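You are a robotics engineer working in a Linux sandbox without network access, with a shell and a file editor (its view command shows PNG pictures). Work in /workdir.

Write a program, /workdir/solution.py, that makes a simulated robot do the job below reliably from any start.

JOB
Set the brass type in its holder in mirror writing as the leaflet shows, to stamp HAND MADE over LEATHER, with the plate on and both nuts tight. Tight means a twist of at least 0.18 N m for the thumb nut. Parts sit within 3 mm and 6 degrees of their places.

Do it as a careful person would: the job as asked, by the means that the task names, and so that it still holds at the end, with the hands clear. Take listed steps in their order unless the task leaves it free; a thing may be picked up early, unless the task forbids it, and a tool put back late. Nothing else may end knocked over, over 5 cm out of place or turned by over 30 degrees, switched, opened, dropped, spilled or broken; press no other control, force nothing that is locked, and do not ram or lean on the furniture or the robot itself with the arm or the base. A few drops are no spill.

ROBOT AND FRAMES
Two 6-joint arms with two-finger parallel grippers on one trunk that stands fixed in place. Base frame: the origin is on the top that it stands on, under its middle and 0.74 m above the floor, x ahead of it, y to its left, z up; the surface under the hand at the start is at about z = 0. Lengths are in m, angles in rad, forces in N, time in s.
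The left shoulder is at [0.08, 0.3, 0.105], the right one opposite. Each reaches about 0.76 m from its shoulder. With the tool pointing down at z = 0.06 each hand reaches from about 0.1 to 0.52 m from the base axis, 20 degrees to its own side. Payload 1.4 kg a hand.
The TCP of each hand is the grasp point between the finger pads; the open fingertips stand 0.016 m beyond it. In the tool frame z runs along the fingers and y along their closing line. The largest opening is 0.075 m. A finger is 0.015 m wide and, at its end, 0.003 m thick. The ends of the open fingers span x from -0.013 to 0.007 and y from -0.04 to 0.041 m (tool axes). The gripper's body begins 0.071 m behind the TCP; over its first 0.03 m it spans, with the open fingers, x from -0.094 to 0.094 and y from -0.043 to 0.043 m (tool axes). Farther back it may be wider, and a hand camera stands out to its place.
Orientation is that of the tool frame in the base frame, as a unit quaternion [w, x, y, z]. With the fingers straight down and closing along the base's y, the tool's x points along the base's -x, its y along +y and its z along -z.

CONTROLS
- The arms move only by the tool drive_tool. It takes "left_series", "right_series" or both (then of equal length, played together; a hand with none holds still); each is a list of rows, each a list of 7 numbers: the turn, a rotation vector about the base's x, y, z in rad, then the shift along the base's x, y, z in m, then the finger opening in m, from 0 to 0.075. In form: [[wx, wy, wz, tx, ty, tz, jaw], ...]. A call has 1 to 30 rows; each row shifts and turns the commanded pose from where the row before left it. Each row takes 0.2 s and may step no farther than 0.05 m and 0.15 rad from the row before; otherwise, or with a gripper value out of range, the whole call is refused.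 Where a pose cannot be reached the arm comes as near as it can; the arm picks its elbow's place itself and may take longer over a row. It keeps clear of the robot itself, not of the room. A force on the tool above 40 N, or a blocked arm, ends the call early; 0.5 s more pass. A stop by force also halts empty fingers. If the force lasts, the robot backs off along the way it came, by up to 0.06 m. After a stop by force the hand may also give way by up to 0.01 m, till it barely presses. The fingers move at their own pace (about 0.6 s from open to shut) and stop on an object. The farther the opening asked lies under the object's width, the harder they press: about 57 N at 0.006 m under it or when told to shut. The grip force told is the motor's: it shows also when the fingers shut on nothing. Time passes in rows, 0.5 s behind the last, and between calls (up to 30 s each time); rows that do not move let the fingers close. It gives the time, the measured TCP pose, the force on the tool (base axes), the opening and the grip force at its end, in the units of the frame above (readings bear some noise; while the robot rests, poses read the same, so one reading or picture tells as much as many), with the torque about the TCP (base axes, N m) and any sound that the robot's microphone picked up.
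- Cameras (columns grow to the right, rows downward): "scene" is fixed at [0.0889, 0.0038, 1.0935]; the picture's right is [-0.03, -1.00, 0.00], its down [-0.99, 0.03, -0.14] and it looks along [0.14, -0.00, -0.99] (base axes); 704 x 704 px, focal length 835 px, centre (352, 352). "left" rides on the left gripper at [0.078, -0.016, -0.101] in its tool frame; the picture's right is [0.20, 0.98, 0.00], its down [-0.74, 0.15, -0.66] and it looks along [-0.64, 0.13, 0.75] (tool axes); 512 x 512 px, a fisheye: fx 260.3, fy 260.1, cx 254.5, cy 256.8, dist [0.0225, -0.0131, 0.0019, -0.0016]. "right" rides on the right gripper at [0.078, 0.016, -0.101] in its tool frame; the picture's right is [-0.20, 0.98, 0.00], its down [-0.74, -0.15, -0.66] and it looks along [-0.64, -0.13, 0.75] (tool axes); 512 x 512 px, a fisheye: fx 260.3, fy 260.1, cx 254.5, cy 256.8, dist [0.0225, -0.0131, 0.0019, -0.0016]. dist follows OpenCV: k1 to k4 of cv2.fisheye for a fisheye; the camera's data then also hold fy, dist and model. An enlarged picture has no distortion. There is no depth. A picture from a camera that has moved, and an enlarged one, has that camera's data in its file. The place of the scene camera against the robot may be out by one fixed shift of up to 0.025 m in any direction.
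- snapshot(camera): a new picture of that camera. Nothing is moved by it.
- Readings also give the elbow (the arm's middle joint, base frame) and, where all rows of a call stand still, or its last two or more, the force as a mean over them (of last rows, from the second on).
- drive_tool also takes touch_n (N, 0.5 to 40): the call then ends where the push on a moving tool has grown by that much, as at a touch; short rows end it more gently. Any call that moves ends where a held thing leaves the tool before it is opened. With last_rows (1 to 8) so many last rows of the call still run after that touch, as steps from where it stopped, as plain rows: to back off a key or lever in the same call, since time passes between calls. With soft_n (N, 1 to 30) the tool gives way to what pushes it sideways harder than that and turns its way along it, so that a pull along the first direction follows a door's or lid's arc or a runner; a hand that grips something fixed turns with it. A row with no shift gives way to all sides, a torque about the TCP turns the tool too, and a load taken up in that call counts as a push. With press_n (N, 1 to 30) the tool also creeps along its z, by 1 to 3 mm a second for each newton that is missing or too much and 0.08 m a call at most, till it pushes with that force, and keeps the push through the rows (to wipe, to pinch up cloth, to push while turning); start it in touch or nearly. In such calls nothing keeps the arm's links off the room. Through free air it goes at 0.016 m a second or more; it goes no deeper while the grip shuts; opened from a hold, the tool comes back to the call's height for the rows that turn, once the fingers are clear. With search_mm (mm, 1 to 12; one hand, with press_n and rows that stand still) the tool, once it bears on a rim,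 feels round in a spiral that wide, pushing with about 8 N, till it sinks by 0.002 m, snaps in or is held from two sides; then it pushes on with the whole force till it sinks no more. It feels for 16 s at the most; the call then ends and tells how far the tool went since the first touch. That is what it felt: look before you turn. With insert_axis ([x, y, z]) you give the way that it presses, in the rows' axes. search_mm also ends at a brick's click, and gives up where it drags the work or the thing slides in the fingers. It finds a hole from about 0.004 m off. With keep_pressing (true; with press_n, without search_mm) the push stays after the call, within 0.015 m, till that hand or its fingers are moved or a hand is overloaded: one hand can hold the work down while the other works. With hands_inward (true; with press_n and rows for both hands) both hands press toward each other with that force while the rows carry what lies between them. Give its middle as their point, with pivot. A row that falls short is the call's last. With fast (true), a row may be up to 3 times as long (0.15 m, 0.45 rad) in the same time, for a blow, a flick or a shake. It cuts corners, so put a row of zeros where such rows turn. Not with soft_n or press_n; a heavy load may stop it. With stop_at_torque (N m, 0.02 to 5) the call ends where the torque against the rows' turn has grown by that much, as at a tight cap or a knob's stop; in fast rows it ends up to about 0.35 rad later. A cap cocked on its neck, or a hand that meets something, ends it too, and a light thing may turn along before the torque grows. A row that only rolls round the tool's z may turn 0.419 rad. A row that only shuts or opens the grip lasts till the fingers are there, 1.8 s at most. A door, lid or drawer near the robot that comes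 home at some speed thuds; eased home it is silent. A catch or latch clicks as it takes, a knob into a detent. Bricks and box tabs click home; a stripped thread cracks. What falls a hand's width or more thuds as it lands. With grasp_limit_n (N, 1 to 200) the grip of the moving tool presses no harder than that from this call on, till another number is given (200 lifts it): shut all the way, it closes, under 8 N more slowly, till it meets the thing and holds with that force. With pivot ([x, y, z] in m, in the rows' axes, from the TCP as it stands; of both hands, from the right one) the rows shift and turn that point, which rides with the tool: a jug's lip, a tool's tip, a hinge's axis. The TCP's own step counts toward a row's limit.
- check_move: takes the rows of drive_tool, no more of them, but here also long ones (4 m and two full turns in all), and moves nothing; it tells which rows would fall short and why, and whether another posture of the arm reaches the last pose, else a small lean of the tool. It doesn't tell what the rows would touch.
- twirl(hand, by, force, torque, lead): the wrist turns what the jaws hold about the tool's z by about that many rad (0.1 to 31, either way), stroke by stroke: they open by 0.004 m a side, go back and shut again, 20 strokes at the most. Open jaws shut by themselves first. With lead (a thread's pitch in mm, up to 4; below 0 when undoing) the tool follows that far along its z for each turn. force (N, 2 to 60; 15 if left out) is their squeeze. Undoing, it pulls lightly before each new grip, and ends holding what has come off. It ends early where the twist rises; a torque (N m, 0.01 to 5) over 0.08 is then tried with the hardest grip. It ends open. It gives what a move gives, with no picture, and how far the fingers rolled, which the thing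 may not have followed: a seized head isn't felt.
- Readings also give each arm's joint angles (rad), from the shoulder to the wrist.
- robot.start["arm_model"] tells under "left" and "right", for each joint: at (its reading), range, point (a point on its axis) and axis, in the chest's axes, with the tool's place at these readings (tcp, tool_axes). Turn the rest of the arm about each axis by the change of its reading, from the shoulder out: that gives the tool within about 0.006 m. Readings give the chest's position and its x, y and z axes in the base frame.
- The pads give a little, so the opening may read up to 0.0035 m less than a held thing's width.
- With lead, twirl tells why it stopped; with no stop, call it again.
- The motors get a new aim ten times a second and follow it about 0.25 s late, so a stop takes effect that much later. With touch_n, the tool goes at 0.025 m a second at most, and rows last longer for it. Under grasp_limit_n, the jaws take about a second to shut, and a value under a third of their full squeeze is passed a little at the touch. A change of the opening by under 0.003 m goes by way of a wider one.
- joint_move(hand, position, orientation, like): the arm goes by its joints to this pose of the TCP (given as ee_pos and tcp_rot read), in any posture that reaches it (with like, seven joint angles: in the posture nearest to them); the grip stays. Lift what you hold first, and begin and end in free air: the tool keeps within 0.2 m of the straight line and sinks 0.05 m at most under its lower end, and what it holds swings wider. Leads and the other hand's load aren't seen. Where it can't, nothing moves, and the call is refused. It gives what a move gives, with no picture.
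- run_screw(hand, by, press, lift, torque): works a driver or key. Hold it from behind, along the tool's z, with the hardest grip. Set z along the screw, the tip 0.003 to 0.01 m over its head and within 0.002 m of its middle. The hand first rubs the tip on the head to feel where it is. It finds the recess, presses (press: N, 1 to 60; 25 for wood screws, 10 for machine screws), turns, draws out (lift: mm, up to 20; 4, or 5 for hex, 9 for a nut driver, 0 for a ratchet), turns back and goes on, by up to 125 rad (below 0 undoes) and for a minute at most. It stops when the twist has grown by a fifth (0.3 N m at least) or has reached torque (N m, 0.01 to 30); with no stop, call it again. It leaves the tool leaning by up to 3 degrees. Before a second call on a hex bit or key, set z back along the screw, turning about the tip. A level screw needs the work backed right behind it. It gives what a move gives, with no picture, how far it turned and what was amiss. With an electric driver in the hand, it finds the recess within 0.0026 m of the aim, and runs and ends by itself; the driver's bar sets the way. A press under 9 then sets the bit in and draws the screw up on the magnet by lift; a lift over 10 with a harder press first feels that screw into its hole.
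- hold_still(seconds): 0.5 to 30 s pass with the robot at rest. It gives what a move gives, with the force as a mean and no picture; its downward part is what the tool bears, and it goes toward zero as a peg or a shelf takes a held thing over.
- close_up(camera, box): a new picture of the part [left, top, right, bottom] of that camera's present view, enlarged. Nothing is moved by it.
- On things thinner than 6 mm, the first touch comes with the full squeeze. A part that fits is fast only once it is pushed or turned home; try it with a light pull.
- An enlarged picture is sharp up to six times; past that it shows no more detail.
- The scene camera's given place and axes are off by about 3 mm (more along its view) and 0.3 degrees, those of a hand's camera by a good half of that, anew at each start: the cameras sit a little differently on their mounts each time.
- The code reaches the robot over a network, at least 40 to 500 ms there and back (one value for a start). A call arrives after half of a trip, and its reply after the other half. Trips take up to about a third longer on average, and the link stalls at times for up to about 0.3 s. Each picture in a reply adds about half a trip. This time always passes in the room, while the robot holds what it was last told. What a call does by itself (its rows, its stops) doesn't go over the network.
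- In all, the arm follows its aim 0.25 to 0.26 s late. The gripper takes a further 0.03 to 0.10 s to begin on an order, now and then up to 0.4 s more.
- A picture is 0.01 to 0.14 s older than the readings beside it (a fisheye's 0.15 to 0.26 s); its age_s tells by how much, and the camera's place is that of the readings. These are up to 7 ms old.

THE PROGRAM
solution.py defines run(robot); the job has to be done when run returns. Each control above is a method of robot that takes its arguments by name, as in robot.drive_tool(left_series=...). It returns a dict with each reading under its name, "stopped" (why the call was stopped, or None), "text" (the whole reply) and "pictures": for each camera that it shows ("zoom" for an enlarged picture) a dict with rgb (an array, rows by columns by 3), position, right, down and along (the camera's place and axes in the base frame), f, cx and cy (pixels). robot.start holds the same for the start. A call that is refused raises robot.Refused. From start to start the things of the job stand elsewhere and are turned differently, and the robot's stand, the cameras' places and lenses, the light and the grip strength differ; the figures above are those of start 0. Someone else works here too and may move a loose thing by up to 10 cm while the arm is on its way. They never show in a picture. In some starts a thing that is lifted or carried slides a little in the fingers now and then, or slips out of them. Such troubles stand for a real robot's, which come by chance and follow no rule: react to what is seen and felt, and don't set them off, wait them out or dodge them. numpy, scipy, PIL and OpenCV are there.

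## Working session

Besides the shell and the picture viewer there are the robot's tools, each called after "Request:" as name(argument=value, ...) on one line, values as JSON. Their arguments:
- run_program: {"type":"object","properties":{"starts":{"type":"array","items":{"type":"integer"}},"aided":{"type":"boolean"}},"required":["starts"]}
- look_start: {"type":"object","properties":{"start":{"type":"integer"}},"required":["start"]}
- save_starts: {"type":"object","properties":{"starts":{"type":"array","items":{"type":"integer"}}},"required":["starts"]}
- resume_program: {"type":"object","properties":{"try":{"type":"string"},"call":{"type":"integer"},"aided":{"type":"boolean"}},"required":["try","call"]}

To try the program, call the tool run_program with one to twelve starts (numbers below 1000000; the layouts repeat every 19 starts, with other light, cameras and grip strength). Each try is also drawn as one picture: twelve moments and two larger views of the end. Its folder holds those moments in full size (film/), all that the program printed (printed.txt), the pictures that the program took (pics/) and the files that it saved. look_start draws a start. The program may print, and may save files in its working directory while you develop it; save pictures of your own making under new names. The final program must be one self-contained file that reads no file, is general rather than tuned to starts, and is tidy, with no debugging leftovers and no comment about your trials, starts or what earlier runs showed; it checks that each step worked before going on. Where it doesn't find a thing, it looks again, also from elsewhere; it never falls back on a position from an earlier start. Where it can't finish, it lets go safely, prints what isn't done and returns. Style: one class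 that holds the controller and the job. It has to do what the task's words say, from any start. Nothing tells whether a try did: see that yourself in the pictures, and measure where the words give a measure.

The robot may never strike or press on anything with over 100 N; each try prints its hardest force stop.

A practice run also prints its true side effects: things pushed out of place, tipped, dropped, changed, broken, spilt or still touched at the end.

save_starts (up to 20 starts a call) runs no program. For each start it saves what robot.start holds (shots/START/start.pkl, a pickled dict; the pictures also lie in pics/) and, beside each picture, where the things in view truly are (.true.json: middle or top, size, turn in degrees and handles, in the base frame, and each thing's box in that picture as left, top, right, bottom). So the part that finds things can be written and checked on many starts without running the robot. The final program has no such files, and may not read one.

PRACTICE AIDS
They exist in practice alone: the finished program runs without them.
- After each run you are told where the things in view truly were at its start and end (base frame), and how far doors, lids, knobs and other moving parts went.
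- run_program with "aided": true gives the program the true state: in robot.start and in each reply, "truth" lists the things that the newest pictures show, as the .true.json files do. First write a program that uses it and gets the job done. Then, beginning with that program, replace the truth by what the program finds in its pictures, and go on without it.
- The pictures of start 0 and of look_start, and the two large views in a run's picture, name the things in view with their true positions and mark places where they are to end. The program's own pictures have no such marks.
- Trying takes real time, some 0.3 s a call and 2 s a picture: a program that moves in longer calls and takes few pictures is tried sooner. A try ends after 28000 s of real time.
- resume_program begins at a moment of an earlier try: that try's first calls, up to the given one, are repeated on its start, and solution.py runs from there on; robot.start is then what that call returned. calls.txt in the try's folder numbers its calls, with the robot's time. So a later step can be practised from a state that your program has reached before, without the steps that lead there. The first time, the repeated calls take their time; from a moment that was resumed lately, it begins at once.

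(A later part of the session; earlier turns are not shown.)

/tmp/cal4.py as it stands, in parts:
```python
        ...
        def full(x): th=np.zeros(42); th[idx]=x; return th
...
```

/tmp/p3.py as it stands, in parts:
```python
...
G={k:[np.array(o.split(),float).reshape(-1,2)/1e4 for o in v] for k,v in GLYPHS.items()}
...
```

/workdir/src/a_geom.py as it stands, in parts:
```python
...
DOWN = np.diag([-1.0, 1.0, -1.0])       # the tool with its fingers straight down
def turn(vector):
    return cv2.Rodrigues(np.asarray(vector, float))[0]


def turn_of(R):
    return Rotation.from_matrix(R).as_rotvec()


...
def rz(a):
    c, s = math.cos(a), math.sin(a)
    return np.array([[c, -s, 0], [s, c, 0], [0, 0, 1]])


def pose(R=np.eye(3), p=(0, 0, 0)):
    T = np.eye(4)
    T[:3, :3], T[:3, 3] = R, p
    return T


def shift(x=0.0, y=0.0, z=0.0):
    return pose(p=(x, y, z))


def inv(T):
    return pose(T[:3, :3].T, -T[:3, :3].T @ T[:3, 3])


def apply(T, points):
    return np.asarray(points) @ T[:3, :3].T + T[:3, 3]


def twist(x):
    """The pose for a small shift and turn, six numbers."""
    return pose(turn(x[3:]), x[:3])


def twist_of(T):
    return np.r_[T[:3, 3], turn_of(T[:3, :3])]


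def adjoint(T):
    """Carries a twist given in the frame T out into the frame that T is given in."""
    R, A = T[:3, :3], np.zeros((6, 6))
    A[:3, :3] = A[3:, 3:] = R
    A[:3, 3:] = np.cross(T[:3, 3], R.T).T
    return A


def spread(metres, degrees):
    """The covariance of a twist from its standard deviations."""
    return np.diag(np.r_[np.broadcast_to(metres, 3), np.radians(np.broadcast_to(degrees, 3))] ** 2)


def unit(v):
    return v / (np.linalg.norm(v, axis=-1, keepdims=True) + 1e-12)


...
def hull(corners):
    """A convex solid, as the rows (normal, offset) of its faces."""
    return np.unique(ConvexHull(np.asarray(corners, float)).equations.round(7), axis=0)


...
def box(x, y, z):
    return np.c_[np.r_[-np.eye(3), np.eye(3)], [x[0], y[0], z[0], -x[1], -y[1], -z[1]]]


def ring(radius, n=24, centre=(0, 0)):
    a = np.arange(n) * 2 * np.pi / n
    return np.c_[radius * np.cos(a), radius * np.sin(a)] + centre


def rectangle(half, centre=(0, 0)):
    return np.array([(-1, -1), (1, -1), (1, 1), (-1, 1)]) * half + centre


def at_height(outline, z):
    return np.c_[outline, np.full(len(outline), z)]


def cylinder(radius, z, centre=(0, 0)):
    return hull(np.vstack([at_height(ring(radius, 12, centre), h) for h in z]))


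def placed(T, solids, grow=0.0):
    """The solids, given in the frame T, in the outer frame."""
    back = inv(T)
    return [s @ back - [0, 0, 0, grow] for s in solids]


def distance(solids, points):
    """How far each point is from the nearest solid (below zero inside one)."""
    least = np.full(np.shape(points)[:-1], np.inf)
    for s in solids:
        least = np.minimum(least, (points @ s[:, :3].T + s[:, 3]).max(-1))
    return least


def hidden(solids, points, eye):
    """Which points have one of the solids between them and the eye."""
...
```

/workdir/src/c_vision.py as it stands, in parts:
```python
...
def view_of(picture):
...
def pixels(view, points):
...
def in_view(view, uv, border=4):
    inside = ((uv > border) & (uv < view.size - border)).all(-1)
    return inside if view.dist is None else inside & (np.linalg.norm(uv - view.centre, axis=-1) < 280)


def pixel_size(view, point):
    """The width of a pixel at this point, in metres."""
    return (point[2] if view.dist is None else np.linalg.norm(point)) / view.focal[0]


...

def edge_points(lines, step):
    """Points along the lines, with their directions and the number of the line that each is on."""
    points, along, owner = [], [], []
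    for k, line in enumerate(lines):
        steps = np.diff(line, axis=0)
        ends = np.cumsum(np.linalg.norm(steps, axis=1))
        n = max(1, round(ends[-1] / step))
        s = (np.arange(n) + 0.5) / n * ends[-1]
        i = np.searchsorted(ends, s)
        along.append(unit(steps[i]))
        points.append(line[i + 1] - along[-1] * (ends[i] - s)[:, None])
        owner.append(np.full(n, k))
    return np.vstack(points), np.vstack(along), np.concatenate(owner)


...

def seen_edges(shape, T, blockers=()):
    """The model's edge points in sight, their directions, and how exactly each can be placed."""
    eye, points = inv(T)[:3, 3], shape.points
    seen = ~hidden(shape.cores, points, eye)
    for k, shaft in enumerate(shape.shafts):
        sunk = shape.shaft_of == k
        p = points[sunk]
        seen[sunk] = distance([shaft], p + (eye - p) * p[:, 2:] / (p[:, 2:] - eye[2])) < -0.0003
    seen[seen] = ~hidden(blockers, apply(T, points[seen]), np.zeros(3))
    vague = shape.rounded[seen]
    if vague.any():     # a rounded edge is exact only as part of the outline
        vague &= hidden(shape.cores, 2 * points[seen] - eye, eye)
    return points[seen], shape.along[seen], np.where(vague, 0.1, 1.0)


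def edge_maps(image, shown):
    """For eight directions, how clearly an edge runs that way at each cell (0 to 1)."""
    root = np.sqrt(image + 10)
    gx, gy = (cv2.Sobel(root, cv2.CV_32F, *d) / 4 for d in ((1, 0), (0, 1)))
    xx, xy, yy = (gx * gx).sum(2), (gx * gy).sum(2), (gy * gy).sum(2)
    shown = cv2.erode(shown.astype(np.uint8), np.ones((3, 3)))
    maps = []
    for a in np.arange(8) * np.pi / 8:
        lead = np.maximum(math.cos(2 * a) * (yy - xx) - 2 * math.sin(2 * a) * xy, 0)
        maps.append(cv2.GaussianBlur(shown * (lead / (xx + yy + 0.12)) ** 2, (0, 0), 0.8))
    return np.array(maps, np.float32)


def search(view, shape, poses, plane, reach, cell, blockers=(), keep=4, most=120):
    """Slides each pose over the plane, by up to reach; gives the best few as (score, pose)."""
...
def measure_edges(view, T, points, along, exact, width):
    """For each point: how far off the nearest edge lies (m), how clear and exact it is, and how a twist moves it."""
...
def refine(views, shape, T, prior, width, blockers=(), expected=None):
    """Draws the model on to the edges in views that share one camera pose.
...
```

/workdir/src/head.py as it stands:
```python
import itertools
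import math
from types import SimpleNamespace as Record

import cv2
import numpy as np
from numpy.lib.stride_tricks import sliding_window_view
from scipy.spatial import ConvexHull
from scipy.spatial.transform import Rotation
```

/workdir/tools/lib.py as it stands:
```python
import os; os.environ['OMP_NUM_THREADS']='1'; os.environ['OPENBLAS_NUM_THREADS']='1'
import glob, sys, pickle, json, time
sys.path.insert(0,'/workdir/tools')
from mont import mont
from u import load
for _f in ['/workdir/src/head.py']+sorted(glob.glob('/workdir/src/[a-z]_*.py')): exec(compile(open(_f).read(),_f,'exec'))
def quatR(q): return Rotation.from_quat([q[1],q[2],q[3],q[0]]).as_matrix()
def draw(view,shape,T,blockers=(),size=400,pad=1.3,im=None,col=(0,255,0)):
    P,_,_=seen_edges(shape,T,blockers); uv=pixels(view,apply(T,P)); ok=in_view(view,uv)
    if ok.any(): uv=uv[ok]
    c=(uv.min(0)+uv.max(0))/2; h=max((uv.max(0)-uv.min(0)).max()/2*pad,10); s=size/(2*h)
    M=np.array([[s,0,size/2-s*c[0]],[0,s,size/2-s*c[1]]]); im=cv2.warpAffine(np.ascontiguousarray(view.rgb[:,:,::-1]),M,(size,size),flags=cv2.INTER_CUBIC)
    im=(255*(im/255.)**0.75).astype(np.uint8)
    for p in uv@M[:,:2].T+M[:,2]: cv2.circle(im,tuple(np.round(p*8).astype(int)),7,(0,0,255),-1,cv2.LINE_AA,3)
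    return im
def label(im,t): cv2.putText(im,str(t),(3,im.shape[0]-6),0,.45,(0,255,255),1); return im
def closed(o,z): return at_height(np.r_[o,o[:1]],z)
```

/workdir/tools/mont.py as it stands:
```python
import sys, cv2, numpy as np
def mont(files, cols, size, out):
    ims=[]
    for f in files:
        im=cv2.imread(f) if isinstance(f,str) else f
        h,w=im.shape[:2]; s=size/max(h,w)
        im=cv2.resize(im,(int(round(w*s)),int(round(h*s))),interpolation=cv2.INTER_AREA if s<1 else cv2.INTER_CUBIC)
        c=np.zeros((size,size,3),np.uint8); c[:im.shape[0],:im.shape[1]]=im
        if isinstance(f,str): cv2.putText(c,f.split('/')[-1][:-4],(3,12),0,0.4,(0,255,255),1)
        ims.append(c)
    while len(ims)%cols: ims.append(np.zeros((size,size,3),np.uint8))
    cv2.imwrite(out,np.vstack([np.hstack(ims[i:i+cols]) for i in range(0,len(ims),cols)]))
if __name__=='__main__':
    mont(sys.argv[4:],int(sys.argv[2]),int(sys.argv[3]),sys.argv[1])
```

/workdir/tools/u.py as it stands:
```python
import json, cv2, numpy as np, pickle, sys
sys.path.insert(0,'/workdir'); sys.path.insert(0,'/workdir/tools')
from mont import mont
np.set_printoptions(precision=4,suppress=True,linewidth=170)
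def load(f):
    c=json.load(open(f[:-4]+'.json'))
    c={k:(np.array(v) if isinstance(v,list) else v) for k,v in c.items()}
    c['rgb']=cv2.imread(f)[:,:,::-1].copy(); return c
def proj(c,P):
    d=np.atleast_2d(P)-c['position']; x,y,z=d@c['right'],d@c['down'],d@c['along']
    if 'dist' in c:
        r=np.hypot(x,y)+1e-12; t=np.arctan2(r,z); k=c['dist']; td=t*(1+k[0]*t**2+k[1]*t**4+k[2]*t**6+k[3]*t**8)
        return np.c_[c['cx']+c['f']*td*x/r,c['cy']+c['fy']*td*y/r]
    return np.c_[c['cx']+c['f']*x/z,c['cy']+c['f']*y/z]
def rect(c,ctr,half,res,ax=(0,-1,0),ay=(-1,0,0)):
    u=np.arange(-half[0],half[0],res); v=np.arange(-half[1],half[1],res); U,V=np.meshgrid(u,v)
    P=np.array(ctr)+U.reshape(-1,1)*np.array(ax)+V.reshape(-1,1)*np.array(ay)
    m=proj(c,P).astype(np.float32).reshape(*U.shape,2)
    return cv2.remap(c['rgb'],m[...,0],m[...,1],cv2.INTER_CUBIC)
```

View /tmp/a.png

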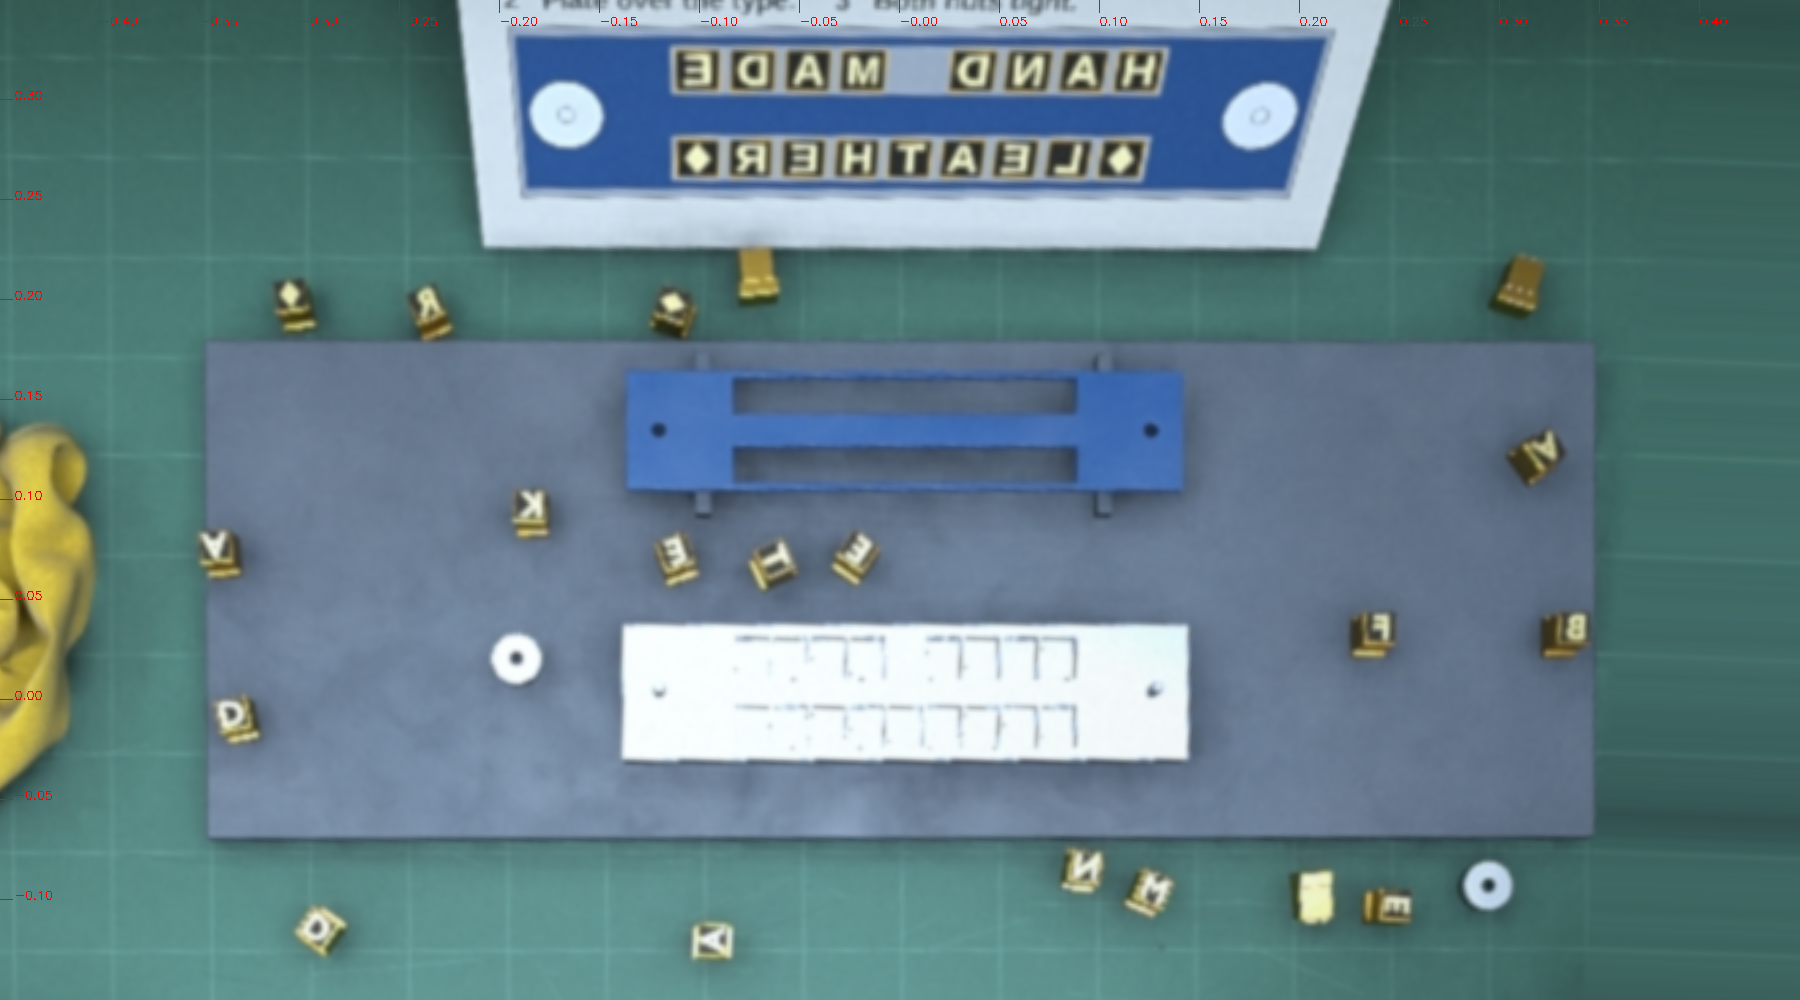

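```bash
cd /workdir
python3 - <<'EOF'
import re
s=open('/workdir/src/c_vision.py').read()
a=s.index('def edge_points'); b=s.index('def edge_maps')
new='''def seen_edges(shape, T, blockers=()):
    """The model's edge points in sight, their directions, and how exactly each can be placed."""
    eye, points, bulge = inv(T)[:3, 3], shape.points, shape.bulge
    across = unit(np.cross(shape.along, eye - points))
    outward = (across * unit(bulge)).sum(1, keepdims=True)
    outline = abs(outward) > 0.7        # a rounded edge is exact only as part of the outline
    radius = np.linalg.norm(bulge, axis=1, keepdims=True)
    points = points + outline * (radius * np.sign(outward) * across - bulge)
    seen = ~hidden(shape.cores, points, eye)
    for k, shaft in enumerate(shape.shafts):
        sunk = shape.shaft_of == k
        p = points[sunk]
        seen[sunk] = distance([shaft], p + (eye - p) * (p[:, 2:] - shape.top) / (p[:, 2:] - eye[2])) < -0.0003
    seen[seen] = ~hidden(blockers, apply(T, points[seen]), np.zeros(3))
    return points[seen], shape.along[seen], np.where(outline | (radius == 0), 1.0, 0.1)[seen, 0]


'''
open('/workdir/src/c_vision.py','w').write(s[:a]+new+s[b:])
open('/workdir/src/a_geom.py','a').write('''

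def loop(outline, z):
    return at_height(np.r_[outline, outline[:1]], z)


def sides(half, z, centre=(0, 0)):
    """The four sides of a rectangle, without its corners."""
    corners = loop(rectangle(half, centre), z)
    return [np.array([a, b]) + unit(np.array([b - a, a - b])) * 0.0008 for a, b in zip(corners, corners[1:])]


def edge_points(lines, step):
    """Points along the lines, with their directions and the number of the line that each is on."""
    points, along, owner = [], [], []
    for k, line in enumerate(lines):
        steps = np.diff(line, axis=0)
        ends = np.cumsum(np.linalg.norm(steps, axis=1))
        n = max(1, round(ends[-1] / step))
        s = (np.arange(n) + 0.5) / n * ends[-1]
        i = np.searchsorted(ends, s)
        along.append(unit(steps[i]))
        points.append(line[i + 1] - along[-1] * (ends[i] - s)[:, None])
        owner.append(np.full(n, k))
    return np.vstack(points), np.vstack(along), np.concatenate(owner)


def model(solids, step, sharp, rounded=(), radius=0.0, sunk=(), openings=(), top=0.0):
    """The edges of a part. Sunk edges show only through one of the openings, outlines at z = top."""
    points, along, owner = edge_points([*sharp, *rounded, *sunk], step)
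    kind = np.searchsorted(np.cumsum([len(sharp), len(rounded)]), owner, "right")
    bulge = radius * unit(np.sign(points) * (abs(along) < 0.5)) * (kind == 1)[:, None]
    shafts = [hull(np.r_[at_height(o, -1.0), at_height(o, 1.0)]) for o in openings]
    nearest = np.argmin([distance([s], points) for s in shafts], axis=0) if shafts else 0
    return Record(points=points - (math.sqrt(2) - 1) * bulge, along=along, bulge=bulge, solids=solids, top=top,
                  cores=placed(np.eye(4), solids, -0.0004), shafts=shafts, shaft_of=np.where(kind == 2, nearest, -1))
''')
EOF
cat > src/d_arm.py <<'EOF'
# ---------------------------------------------------------------- the arms
# Joint angles are zero with the upper arm upright, the forearm level and the fingers down.

SIDE = {"left": 1, "right": -1}
LINKS = np.array([(0.06, 0.3, 0.064), (0.02, 0, 0.041), (0, 0, 0.264), (0.245, 0, 0.06), (0, 0, -0.074), (0, 0, 0)])
JOINT_TURNS = (rz, ry, ry, ry, rx, rz)
WRIST_TO_TCP = np.array([-0.0441, 0, -0.1663])
LOWEST = np.array([-2.58, -1.536, -1.536, -3.107, -1.536, -2.059])
HIGHEST = np.array([2.58, 2.059, 1.483, -0.035, 1.536, 2.059])
# How far the true arm may be from its readings: joint zeros, sag, its base, its camera's mount.
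JOINT_ERROR, SAG, BASE_ERROR, MOUNT_ERROR = slice(0, 6), slice(6, 9), slice(9, 15), slice(15, 21)
ERROR_SPREAD = np.r_[[0.035] * 6, [0.02] * 3, [0.018] * 3, [0.02] * 3, [0.0015] * 3, [0.004] * 3]


def joint_frames(side, q):
    """The places of the six joints, and the tool's pose."""
    R, p, places = np.eye(3), np.zeros(3), []
    for link, joint_turn, a in zip(LINKS * [1, side, 1], JOINT_TURNS, q):
        p = p + R @ link
        R = R @ joint_turn(a)
        places.append(p)
    return np.array(places), pose(R @ DOWN, p + R @ WRIST_TO_TCP)


def joint_angles(side, T):
    """The joint angles for a pose of the tool; beyond its reach, those of the stretched arm."""
    M = T[:3, :3] @ DOWN
    x, y, z = T[:3, 3] - M @ WRIST_TO_TCP - (0.06, 0.3 * side, 0.105)
    heading = math.atan2(y, x)
    N = rz(-heading) @ M
    pitch = math.atan2(N[0, 2], N[2, 2])
    r, z = math.hypot(x, y) - 0.02 + 0.074 * math.sin(pitch), z + 0.074 * math.cos(pitch)
    upper, fore = 0.264, math.hypot(0.245, 0.06)
    bend = math.acos(min(1, max(-1, (r * r + z * z - upper ** 2 - fore ** 2) / (2 * upper * fore))))
    shoulder = math.atan2(r, z) - math.atan2(fore * math.sin(bend), upper + fore * math.cos(bend))
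    elbow = bend - math.atan2(0.245, 0.06)
    return np.array([heading, shoulder, elbow, pitch - shoulder - elbow, math.asin(-N[1, 2]),
                     math.atan2(N[1, 0], N[1, 1])])


def joint_error(q, error):
    """How far the joints truly are from their readings q."""
    pitch = q[1] + q[2] + q[3]
    hand = -0.15 * math.sin(pitch)
    forearm = 0.245 * math.cos(q[1] + q[2]) + 0.06 * math.sin(q[1] + q[2]) + hand
    levers = np.array([0.264 * math.sin(q[1]) + forearm - 0.35, forearm - 0.2, hand])
    return error[JOINT_ERROR] + np.r_[0, error[SAG] * levers, 0, 0]


def true_tool(arm, q, error=None):
    error = arm.error if error is None else error
    return twist(error[BASE_ERROR]) @ joint_frames(arm.side, q + joint_error(q, error))[1]


def true_camera(arm, q, error=None):
    error = arm.error if error is None else error
    return true_tool(arm, q, error) @ arm.mount @ twist(error[MOUNT_ERROR])


def readings_for(arm, T):
    """The joint readings at which the tool truly has the pose T."""
    q = joint_angles(arm.side, arm.from_world @ T)
    return q - joint_error(q, arm.error)


def leeway(q):
    """How far the arm is from its nearest limit, in rad."""
    return min((q - LOWEST).min(), (HIGHEST - q).min(), q[2] + 1.0)
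EOF
cat > /tmp/s1.py <<'EOF'
import sys; sys.path.insert(0,'/workdir/tools'); sys.path.insert(0,'/tmp')
from lib import *
exec(open('/tmp/p3.py').read().split('from p2 import sides,posts,tune')[1].split('D0=')[0])
def posts(half,z): return [np.array([[*c,z[0]+.001],[*c,z[1]-.001]]) for c in rectangle(half)]
def piece(D,n,step=.00101):
    d=Record(**{k:v/1000 for k,v in D.items()}); f=(d.fx,d.fy); b=(d.bx,d.by)
    M=model([box((-d.fx,d.fx),(-d.fy,d.fy),(d.z0,d.z1)),box((-d.bx,d.bx),(-d.by,d.by),(d.z0,d.z2))],step,
      sides((d.dx,d.dx),d.z3)+[loop(o*d.sc*100,d.z4) for o in G[n]], sides(f,d.z0)+posts(f,(d.z0,d.z1))+posts(b,(d.z1,d.z2))+sides(b,d.z2)+sides(f,d.z1)[0::2],d.r)
    k=abs(M.points[:,2]-d.z1)<.0004; k&=abs(M.along[:,0])>.9
    M.points[k,2]+=2*(math.sqrt(2)-1)*M.bulge[k,2]; M.bulge[k,2]*=-1
    return M
def allpts(S,T):
    S2=Record(**{**vars(S),'cores':[],'shafts':[]}); return seen_edges(S2,T)[0]
def tune3(mk,D,free,data):
    H=np.zeros((len(free),)*2); g=np.zeros(len(free)); sh=[]; rs=[]
    for i,d in enumerate(data):
        S=mk(D,d); blk=getattr(d,'blk',())
        f=refine([d.v],S,d.T,spread(.005,5),.0005,blk); d.T=f.pose; sh.append(f.share); d.share=f.share; d.fit=f
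        P0=allpts(S,d.T); dP=np.array([(allpts(mk({**D,k:D[k]+1e-4},d),d.T)-P0)*1e4 for k in free])
        P,A,E=seen_edges(S,d.T,blk); ok=in_view(d.v,pixels(d.v,apply(d.T,P))); P,A,E=P[ok],A[ok],E[ok]
        idx=[np.flatnonzero((P0==p).all(1))[0] for p in P]
        w0=max(.0003,pixel_size(d.v,d.T[:3,3]))
        off,cl,ex,J=measure_edges(d.v,d.T,P,A,E,w0); w=cl*ex/(1+(off/(.7*w0))**2)**2; rs.append(np.sqrt((w*off**2).sum()/w.sum()))
        K=np.einsum('knj,nj->nk',dP[:,idx],J[:,:3]); Hi=np.linalg.inv(J.T@(J*w[:,None])+1e-9*np.eye(6)); B=K.T@(J*w[:,None])
        H+=K.T@(K*w[:,None])-B@Hi@B.T; g+=K.T@(w*off)-B@Hi@(J.T@(w*off))
    x=np.linalg.solve(H+1e-7*np.eye(len(free)),g); print(round(np.mean(sh),3),round(np.mean(rs)*1e3,4),{k:round(float(D[k]+v),2) for k,v in zip(free,x)},flush=True)
    return {**D,**{k:D[k]+v for k,v in zip(free,x)}}
if __name__=='__main__':
    data=[Record(v=v,T=T,name=n) for v,T,n in pickle.load(open('/tmp/p3.pkl','rb'))]
    D=dict(fx=8,fy=10,bx=8,by=8,z0=-12.5,z1=-4.5,z2=11.9,dx=7.25,z3=12.0,z4=13.55,sc=9.87,r=.6)
    for d in data:
        S=piece(D,d.name); r=search(d.v,S,[d.T@pose(turn(np.random.randn(3)*.03))@shift(z=np.random.randn()*.002) for _ in range(20)],d.T,.003,.0003)
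        d.T=max([refine([d.v],S,T,spread(.005,5),.0008) for _,T in r+[(0,d.T)]],key=lambda f:f.share).pose
    for it in range(8): D=tune3(lambda D,d:piece(D,d.name),D,[k for k in D if k not in('fy','z0')],data)
    pickle.dump((D,data),open('/tmp/s1.pkl','wb'))
EOF
time python3 /tmp/s1.py
```

```text
0.974 0.0536 {'fx': 7.96, 'bx': 8.03, 'by': 8.03, 'z1': -4.17, 'z2': 11.88, 'dx': 7.29, 'z3': 11.95, 'z4': 13.53, 'sc': 9.91, 'r': 0.62}
0.976 0.052 {'fx': 7.95, 'bx': 8.04, 'by': 8.04, 'z1': -3.98, 'z2': 11.91, 'dx': 7.3, 'z3': 11.97, 'z4': 13.55, 'sc': 9.92, 'r': 0.63}
0.976 0.052 {'fx': 7.95, 'bx': 8.04, 'by': 8.05, 'z1': -3.87, 'z2': 11.91, 'dx': 7.3, 'z3': 11.97, 'z4': 13.55, 'sc': 9.93, 'r': 0.63}
0.975 0.0522 {'fx': 7.95, 'bx': 8.04, 'by': 8.05, 'z1': -3.81, 'z2': 11.92, 'dx': 7.31, 'z3': 11.98, 'z4': 13.56, 'sc': 9.93, 'r': 0.64}
0.975 0.0522 {'fx': 7.95, 'bx': 8.04, 'by': 8.05, 'z1': -3.76, 'z2': 11.94, 'dx': 7.31, 'z3': 11.99, 'z4': 13.58, 'sc': 9.93, 'r': 0.64}
0.976 0.0523 {'fx': 7.95, 'bx': 8.05, 'by': 8.05, 'z1': -3.71, 'z2': 11.95, 'dx': 7.31, 'z3': 12.0, 'z4': 13.59, 'sc': 9.94, 'r': 0.64}
0.975 0.0523 {'fx': 7.95, 'bx': 8.05, 'by': 8.05, 'z1': -3.69, 'z2': 11.95, 'dx': 7.31, 'z3': 12.01, 'z4': 13.6, 'sc': 9.94, 'r': 0.64}
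0.975 0.0522 {'fx': 7.95, 'bx': 8.05, 'by': 8.05, 'z1': -3.67, 'z2': 11.96, 'dx': 7.31, 'z3': 12.02, 'z4': 13.6, 'sc': 9.94, 'r': 0.63}
real	0m22.987s
user	0m22.037s
sys	0m0.792s
```

```bash
cd /workdir; cat >> src/d_arm.py <<'EOF'


def slopes(function, x):
    """A function's value and its derivatives."""
    value = function(x)
    return value, np.transpose([function(x + 1e-6 * e) - value for e in np.eye(len(x))]) * 1e6


def sighting_error(arm, q, mark, seen, x):
    """The twist between a landmark as seen and as the arm's and the landmark's errors x have it."""
    return twist_of(inv(seen) @ inv(true_camera(arm, q, x[:-6])) @ mark.pose @ twist(x[-6:]))


def solve_arm(arm, marks, sightings):
    """Sets the arm's errors from sightings of landmarks; gives them with the landmarks' and their covariance."""
    n = len(ERROR_SPREAD)
    prior = block_diag(np.diag(ERROR_SPREAD ** -2.0), *[np.linalg.inv(m.cov) for m in marks])
    x = np.r_[arm.error, np.zeros(6 * len(marks))]
    for _ in range(4):
        information, pull = prior.copy(), -prior @ x
        for q, k, fit in sightings:
            slots = np.r_[:n, n + 6 * k:n + 6 * k + 6]
            error, J = slopes(lambda y: sighting_error(arm, q, marks[k], fit.pose, y), x[slots])
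            A = adjoint(inv(fit.pose) @ inv(arm.mount))
            weight = np.linalg.inv(4 * fit.cov + A @ spread(0.0004, 0.15) @ A.T)
            information[np.ix_(slots, slots)] += J.T @ weight @ J
            pull[slots] -= J.T @ weight @ error
        x += np.linalg.solve(information, pull)
    arm.error, arm.from_world = x[:n], inv(twist(x[BASE_ERROR]))
    return x, np.linalg.inv(information)
EOF
sed -i 's/^from scipy.spatial import ConvexHull/from scipy.linalg import block_diag\nfrom scipy.spatial import ConvexHull/' src/head.py
cat > /tmp/s2.py <<'EOF'
import sys; sys.path.insert(0,'/workdir/tools'); sys.path.insert(0,'/tmp')
from lib import *
from s1 import *
np.set_printoptions(precision=4,suppress=True,linewidth=170)
def holder(step=.003):
    C=[(k*.019,s*.017) for s in (1,-1) for k in range(-4,5) if (k,s)!=(0,1)]; studs=[(.122,0),(-.122,0)]; h=(.0085,.0105)
    return model([box((-.14,.14),(-.033,.033),(-.017,0))]+[cylinder(.003,(0,.011),c) for c in studs],step,sides((.14,.033),0)+sides((.14,.033),-.017)+[l for c in C for l in sides(h,0,c)]+[loop(ring(.002,24,c),.013) for c in studs],sunk=[l for c in C for l in sides(h,-.008,c)],openings=[rectangle(h,c) for c in C])
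H=holder(); D,pd=pickle.load(open('/tmp/s1.pkl','rb')); _,hd=pickle.load(open('/tmp/holder.pkl','rb'))
E=[(st,e) for st in (6,9) for e in pickle.load(open(f'runs/006_start{st}/log.pkl','rb'))]
print({k:v for k,v in E[0][1]['pic'].items() if k!='rgb'}); print(E[0][1]['r'])
def entry(d): return [(st,e) for st,e in E if np.allclose(e['pic']['position'],d.v.read[:3,3])and e['pic']['f']==d.v.focal[0]][0]
for st in (6,9):
  for hand in SIDE:
    M=[inv(pose(quatR(e['r'][hand+'_tcp_rot']),e['r'][hand+'_ee_pos']))@view_of(e['pic']).read for s,e in E if s==st and e['hand']==hand]
    mount=pose(Rotation.from_matrix([m[:3,:3] for m in M]).mean().as_matrix(),np.mean([m[:3,3] for m in M],0)); print(st,hand,twist_of(mount),np.std([twist_of(m) for m in M],0))
    for sc in (1,.99,.98,.97,.96):
        arm=Record(side=SIDE[hand],mount=mount,error=np.zeros(21)); marks=[Record(pose=pose(rz(-np.pi/2),{6:[.255,.005,.029],9:[.305,-.045,.029]}[st]),cov=spread(1e-5,.001))]; sg=[]; idx={}
        for d in hd+pd:
            s,e=entry(d)
            if s!=st or e['hand']!=hand or d.share<.8: continue
            q=joint_angles(arm.side,d.v.read@inv(mount))
            if e['name']=='holder': sg.append((q,0,refine([d.v],H,d.T,spread(.005,3),.0005)))
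            else:
                f=Record(**vars(d.fit)); f.pose=f.pose.copy(); f.pose[:3,3]*=sc; W=d.v.read@f.pose; key=tuple(np.round(e['P'],3))
                if key not in idx:
                    idx[key]=len(marks); marks.append(Record(pose=pose(rz(math.atan2(W[1,0],W[0,0])),[*e['P'][:2],(.012 if e['P'][2]>.02 else 0)+.0125*sc]),cov=spread([.0003 if len(e['name'])>1 else .02]*2+[1e-5],[.01,.01,10])))
                if abs(turn_of(W[:3,:3].T@marks[idx[key]].pose[:3,:3])[2])>1: f.pose=f.pose@pose(rz(np.pi))
                sg.append((q,idx[key],f))
        x,P=solve_arm(arm,marks,sg)
        r=np.array([adjoint(pose(f.pose[:3,:3]))@sighting_error(arm,q,marks[k],f.pose,x[np.r_[:21,21+6*k:27+6*k]]) for q,k,f in sg]); k=np.array([s[1] for s in sg])
        print(sc,(k==0).sum(),(k>0).sum(),'z holder',r[k==0,2].mean().round(4),'z piece',r[k>0,2].mean().round(4),'rms',r.std(0)*[1e3,1e3,1e3,57,57,57])
        if sc==.98: print(arm.error)
EOF
time python3 /tmp/s2.py
```

```text
{'position': array([0.3657, 0.0743, 0.1718]), 'right': array([0.9867, 0.151 , 0.0611]), 'down': array([ 0.0625, -0.6978,  0.7136]), 'along': array([ 0.1505, -0.7002, -0.6979]), 'f': 516.7, 'cx': 234.0, 'cy': 488.2, 'age_s': 0.261}
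{'stopped': None, 'time_s': 7.9, 'left_ee_pos': [0.3846, -0.0112, 0.0791], 'left_tcp_rot': [0.052, 0.725, 0.687, 0.002], 'left_contact_force': [2.3, -3.4, 1.0], 'left_torque': [0.03, -0.02, 0.03], 'left_grip_width': 0.075, 'left_finger_force': 0.1, 'left_joint angles': [0.836, 0.77, 0.0, 0.937, 1.332, 1.578, -0.791], 'left_elbow': [0.196, 0.1489, 0.295], 'right_ee_pos': [0.1485, -0.5512, 0.1203], 'right_tcp_rot': [-0.003, 0.479, 0.878, 0.0], 'right_contact_force': [-0.1, -0.8, 0.5], 'right_torque': [0.01, 0.0, -0.01], 'right_grip_width': 0.075, 'right_finger_force': 0.1, 'right_joint angles': [-1.197, 0.145, 0.0, 1.689, 1.311, 1.574, -0.197], 'right_elbow': [0.0809, -0.3541, 0.366], "left joints allow a turn about the tool's z of": [1.222, -2.967], 'chest position': [0.0, 0.0001, 0.105], 'chest axes': [[1.0, 0.0, 0.0], [0.0, 1.0, 0.0], [0.0, 0.0, 1.0]]}
6 left [ 0.0776 -0.0159 -0.1007 -0.5988 -0.4879  1.3042] [0.0002 0.0002 0.0003 0.001  0.0014 0.0013]
1 4 16 z holder 0.0009 z piece -0.0007 rms [0.4369 0.5497 0.9454 0.2539 0.2455 0.1271]
0.99 4 16 z holder 0.0001 z piece -0.0001 rms [0.4255 0.4073 0.6678 0.2237 0.2347 0.1411]
0.98 4 16 z holder -0.0008 z piece 0.0004 rms [0.4242 0.3966 0.8402 0.2015 0.2327 0.165 ]
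[-0.0012  0.0152  0.0171 -0.0428 -0.0011  0.0108  0.0078  0.0002 -0.0003 -0.0037 -0.0003  0.0021  0.0003 -0.0208  0.001   0.001   0.0007  0.0006 -0.0049  0.0003 -0.0012]
0.97 4 16 z holder -0.0016 z piece 0.001 rms [0.4331 0.5262 1.2935 0.19   0.2397 0.1953]
0.96 4 16 z holder -0.0024 z piece 0.0016 rms [0.4514 0.7245 1.8296 0.1912 0.2551 0.2294]
6 right [ 0.0773  0.0159 -0.101  -0.5146 -0.632   1.6899] [0.0005 0.0005 0.0002 0.0015 0.0016 0.0024]
1 2 16 z holder 0.0013 z piece -0.0005 rms [0.2621 0.3538 0.7158 0.2252 0.2679 0.1598]
0.99 2 16 z holder 0.0005 z piece -0.0002 rms [0.2578 0.2824 0.4126 0.2069 0.2391 0.1587]
0.98 2 16 z holder -0.0004 z piece 0.0001 rms [0.2619 0.2939 0.4231 0.2144 0.2142 0.1651]
[ 0.0007  0.0117  0.0021  0.0514 -0.0018  0.0229  0.0241  0.0056  0.0026  0.0128 -0.0015 -0.0072 -0.0044 -0.0169  0.0048  0.0014  0.0007  0.0006 -0.0061  0.001  -0.0011]
0.97 2 16 z holder -0.0013 z piece 0.0004 rms [0.2743 0.3807 0.7337 0.2454 0.1945 0.1781]
0.96 2 16 z holder -0.0021 z piece 0.0007 rms [0.2939 0.5054 1.117  0.2925 0.1818 0.1965]
9 left [ 0.0775 -0.0162 -0.1007 -0.5975 -0.489   1.3039] [0.0005 0.0004 0.0002 0.0009 0.0018 0.0016]
1 2 10 z holder 0.0006 z piece -0.0006 rms [0.7399 0.6531 0.8337 0.2215 0.4783 0.4338]
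0.99 2 10 z holder -0.0002 z piece -0.0002 rms [0.7458 0.5102 0.6868 0.1979 0.4358 0.4548]
0.98 2 10 z holder -0.0009 z piece 0.0003 rms [0.7573 0.4337 0.8383 0.1954 0.3936 0.4798]
[-0.0081  0.0248 -0.0176  0.0006  0.0173  0.0443  0.0092  0.0014  0.0003 -0.0015  0.0013 -0.0104 -0.0051 -0.0307 -0.0019 -0.0004  0.0011  0.0009 -0.0067 -0.0009 -0.0013]
0.97 2 10 z holder -0.0016 z piece 0.0007 rms [0.7742 0.4575 1.1776 0.2146 0.3522 0.5084]
0.96 2 10 z holder -0.0024 z piece 0.0011 rms [0.7959 0.5686 1.5885 0.2506 0.3123 0.54  ]
9 right [ 0.0777  0.0157 -0.1009 -0.5144 -0.6315  1.6899] [0.0006 0.0004 0.0002 0.0016 0.0014 0.0012]
1 4 22 z holder 0.0015 z piece -0.0008 rms [0.3176 0.5563 0.964  0.324  0.2629 0.2476]
0.99 4 22 z holder 0.0006 z piece -0.0004 rms [0.2956 0.3945 0.5041 0.2967 0.2455 0.246 ]
0.98 4 22 z holder -0.0003 z piece 0.0001 rms [0.2861 0.3324 0.4084 0.2825 0.2359 0.251 ]
[-0.0032  0.0057  0.0037 -0.0182  0.0154 -0.0266  0.0329  0.0007 -0.0004 -0.0017 -0.0007 -0.0006  0.001  -0.0097 -0.0017 -0.0001 -0.0024 -0.002  -0.004  -0.002  -0.0014]
0.97 4 22 z holder -0.0012 z piece 0.0006 rms [0.2903 0.4175 0.8166 0.2832 0.2351 0.2623]
0.96 4 22 z holder -0.002 z piece 0.001 rms [0.3079 0.5892 1.3244 0.2988 0.2431 0.279 ]
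real	0m13.864s
user	0m13.288s
sys	0m0.495s
```

```bash
cd /workdir; cat > /tmp/s3.py <<'EOF'
import sys; sys.path.insert(0,'/workdir/tools'); sys.path.insert(0,'/tmp')
from lib import *
from s1 import tune3
def nut(D,d=None):
    d=Record(**{k:v/1000 for k,v in D.items()})
    L=[]
    for r,z in ((d.r1,d.h),(d.r2,d.h-d.c),(d.r2,d.c),(d.r3,d.h)):
        o=loop(ring(r,48 if r>.005 else 16),z); L+=[o[k:k+2] for k in range(len(o)-1)]
    return model([hull(np.r_[at_height(ring(.0115),.0003),at_height(ring(.0115),d.h-.0006),at_height(ring(.011),d.h)])],.002,L)
L=pickle.load(open(f'runs/005_start0/log.pkl','rb'))
D=dict(r1=11.2,r2=11.75,h=8,c=.6,r3=3.5); data=[]
for i in (82,83):
    v=view_of(L[i]['pic']); C=inv(v.read); S=nut(D); P=np.array([.32,.1,.012])
    r=search(v,S,[C@pose(p=P+[0,0,dz]) for dz in np.arange(-.012,.013,.003)],C@pose(p=P),.03,.0004)
    f=max([refine([v],S,T,spread(.005,4),.0008) for _,T in r],key=lambda f:f.share); data.append(Record(v=v,T=f.pose)); print(f.share,twist_of(v.read@f.pose).round(4))
ims=[]
for h in (7,8,9,10):
    S=nut({**D,'h':h})
    for d in data:
        f=refine([d.v],S,d.T,spread(.005,4),.0008); ims.append(label(draw(d.v,S,f.pose,size=420,pad=1.2),f'{h} {f.share:.2f} {twist_of(d.v.read@f.pose).round(3)}'))
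for it in range(4): D=tune3(nut,D,['r1','h','r3'],data)
mont(ims,4,420,'/tmp/a.png')
# plate
def plate(D,d=None,step=.00301):
    d=Record(**{k:v/1000 for k,v in D.items()})
    W=[(0,s*d.row) for s in (1,-1)]; holes=[(s*d.sx,0) for s in (1,-1)]
    def rims(z): return [l for c in W for l in sides((d.wx,d.wy),z,c)]+[at_height(ring(d.sr,24,c)[[k,(k+1)%24]],z) for c in holes for k in range(0,24,2)]
    return model([box((-d.hx,d.hx),(-d.hy,d.hy),(-d.th,0))],step,sides((d.hx,d.hy),0)+rims(0)+sides((d.hx,d.hy),-d.th),sunk=rims(-d.th),openings=[rectangle((d.wx,d.wy),c) for c in W]+[ring(d.sr,12,c) for c in holes])
_,data=pickle.load(open('/tmp/plate.pkl','rb')); D=dict(hx=137.2,hy=29.1,th=3.8,wx=87.8,wy=9.1,row=17,sx=122,sr=3.58)
v=view_of(L[84]['pic']); T0=inv(v.read)@pose(rz(-np.pi/2),[.43,-.1,.04]); S=plate(D)
for wx in (84,85,86,87,88):
    S=plate({**D,'wx':wx,'sx':wx+34.2,'hx':wx+49.4}); r=search(v,S,[T0],T0,.03,.001); f=refine([v],S,r[0][1],spread(.01,.5),.002); print(wx,f.share,twist_of(v.read@f.pose).round(4))
EOF
time python3 /tmp/s3.py
```

```text
0.6997758150100708 [ 0.3192  0.1035  0.0252 -0.0078  0.0169  0.    ]
0.7215836048126221 [ 0.3181  0.0942  0.0235 -0.021  -0.018  -0.    ]
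0.738 0.1111 {'r1': 11.24, 'h': 8.21, 'r3': 3.46}
0.712 0.1067 {'r1': 11.28, 'h': 8.37, 'r3': 3.41}
0.744 0.1043 {'r1': 11.3, 'h': 8.47, 'r3': 3.39}
0.76 0.103 {'r1': 11.32, 'h': 8.52, 'r3': 3.36}
84 0.9318879842758179 [ 0.4262 -0.0988  0.0372 -0.0009 -0.0033 -1.5647]
85 0.957476019859314 [ 0.4216 -0.1004  0.0517 -0.01    0.0027 -1.5655]
86 0.9482993483543396 [ 0.424  -0.101   0.0439 -0.0055 -0.0005 -1.5654]
87 0.9471544623374939 [ 0.4266 -0.1017  0.0358 -0.0009 -0.0036 -1.5649]
88 0.9491298794746399 [ 0.4261 -0.1028  0.0374 -0.0017 -0.0036 -1.5652]
real	0m1.427s
user	0m1.288s
sys	0m0.120s
```

View /tmp/a.png

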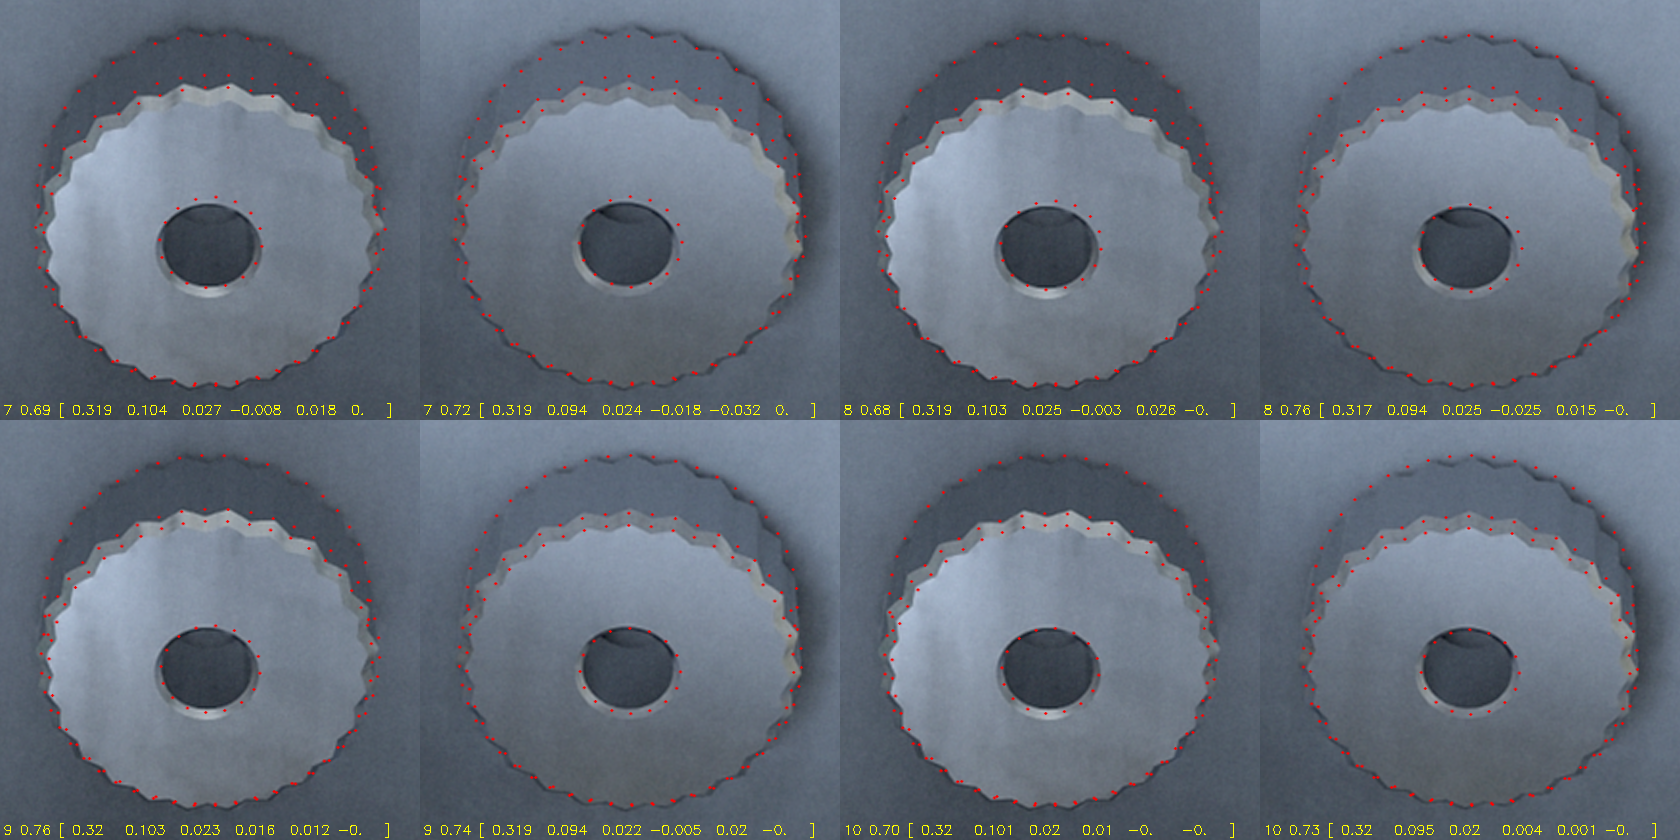

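```bash
cd /workdir; cat > /tmp/s4.py <<'EOF'
exec(open('/tmp/s3.py').read().split('L=pickle.load')[0]); exec('def plate'+open('/tmp/s3.py').read().split('def plate')[1].split('_,data=')[0])
_,data=pickle.load(open('/tmp/plate.pkl','rb')); D=dict(hx=137.5,hy=29.1,th=3.8,wx=85.2,wy=9.1,row=17,sx=122,sr=3.58)
S=plate(D)
for d in data:
    r=search(d.v,S,[d.T@pose(turn(np.random.randn(3)*.01))@shift(z=np.random.randn()*.002) for _ in range(20)],d.T,.006,.0005)
    d.T=max([refine([d.v],S,T,spread(.005,3),.0015) for _,T in r+[(0,d.T)]],key=lambda f:f.share).pose
for it in range(6): D=tune3(plate,D,'hx hy th wy wx sr'.split(),data)
mont([label(draw(d.v,plate(D),d.T,pad=1.02),f'{d.share:.2f}') for d in data[2:10]],4,420,f'/tmp/a.png')
L=pickle.load(open(f'runs/005_start0/log.pkl','rb'))
v=view_of(L[84]['pic']); T0=inv(v.read)@pose(rz(-np.pi/2),[.43,-.1,.04]);S=plate(D); r=search(v,S,[T0],T0,.03,.001); f=refine([v],S,r[0][1],spread(.01,.5),.002); print(f.share,twist_of(v.read@f.pose).round(4))
f=refine([view_of(L[i]['pic']) for i in (103,104)],S,f.pose,spread(.01,.5),.002); print(f.share,twist_of(v.read@f.pose).round(4))
EOF
time python3 /tmp/s4.py
```

```text
0.932 0.0847 {'hx': 137.64, 'hy': 29.14, 'th': 3.75, 'wy': 9.11, 'wx': 85.32, 'sr': 3.65}
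0.939 0.0826 {'hx': 137.74, 'hy': 29.16, 'th': 3.76, 'wy': 9.12, 'wx': 85.42, 'sr': 3.71}
0.944 0.0814 {'hx': 137.78, 'hy': 29.16, 'th': 3.76, 'wy': 9.13, 'wx': 85.47, 'sr': 3.74}
0.941 0.0803 {'hx': 137.8, 'hy': 29.17, 'th': 3.77, 'wy': 9.13, 'wx': 85.49, 'sr': 3.75}
0.943 0.0803 {'hx': 137.8, 'hy': 29.17, 'th': 3.77, 'wy': 9.13, 'wx': 85.49, 'sr': 3.76}
0.945 0.0802 {'hx': 137.81, 'hy': 29.17, 'th': 3.77, 'wy': 9.13, 'wx': 85.5, 'sr': 3.76}
0.9972789287567139 [ 0.4268 -0.103   0.0352 -0.0017 -0.0036 -1.5651]
0.9698492288589478 [ 0.4265 -0.103   0.0351  0.001  -0.0062 -1.5647]
real	0m6.280s
user	0m6.144s
sys	0m0.148s
```

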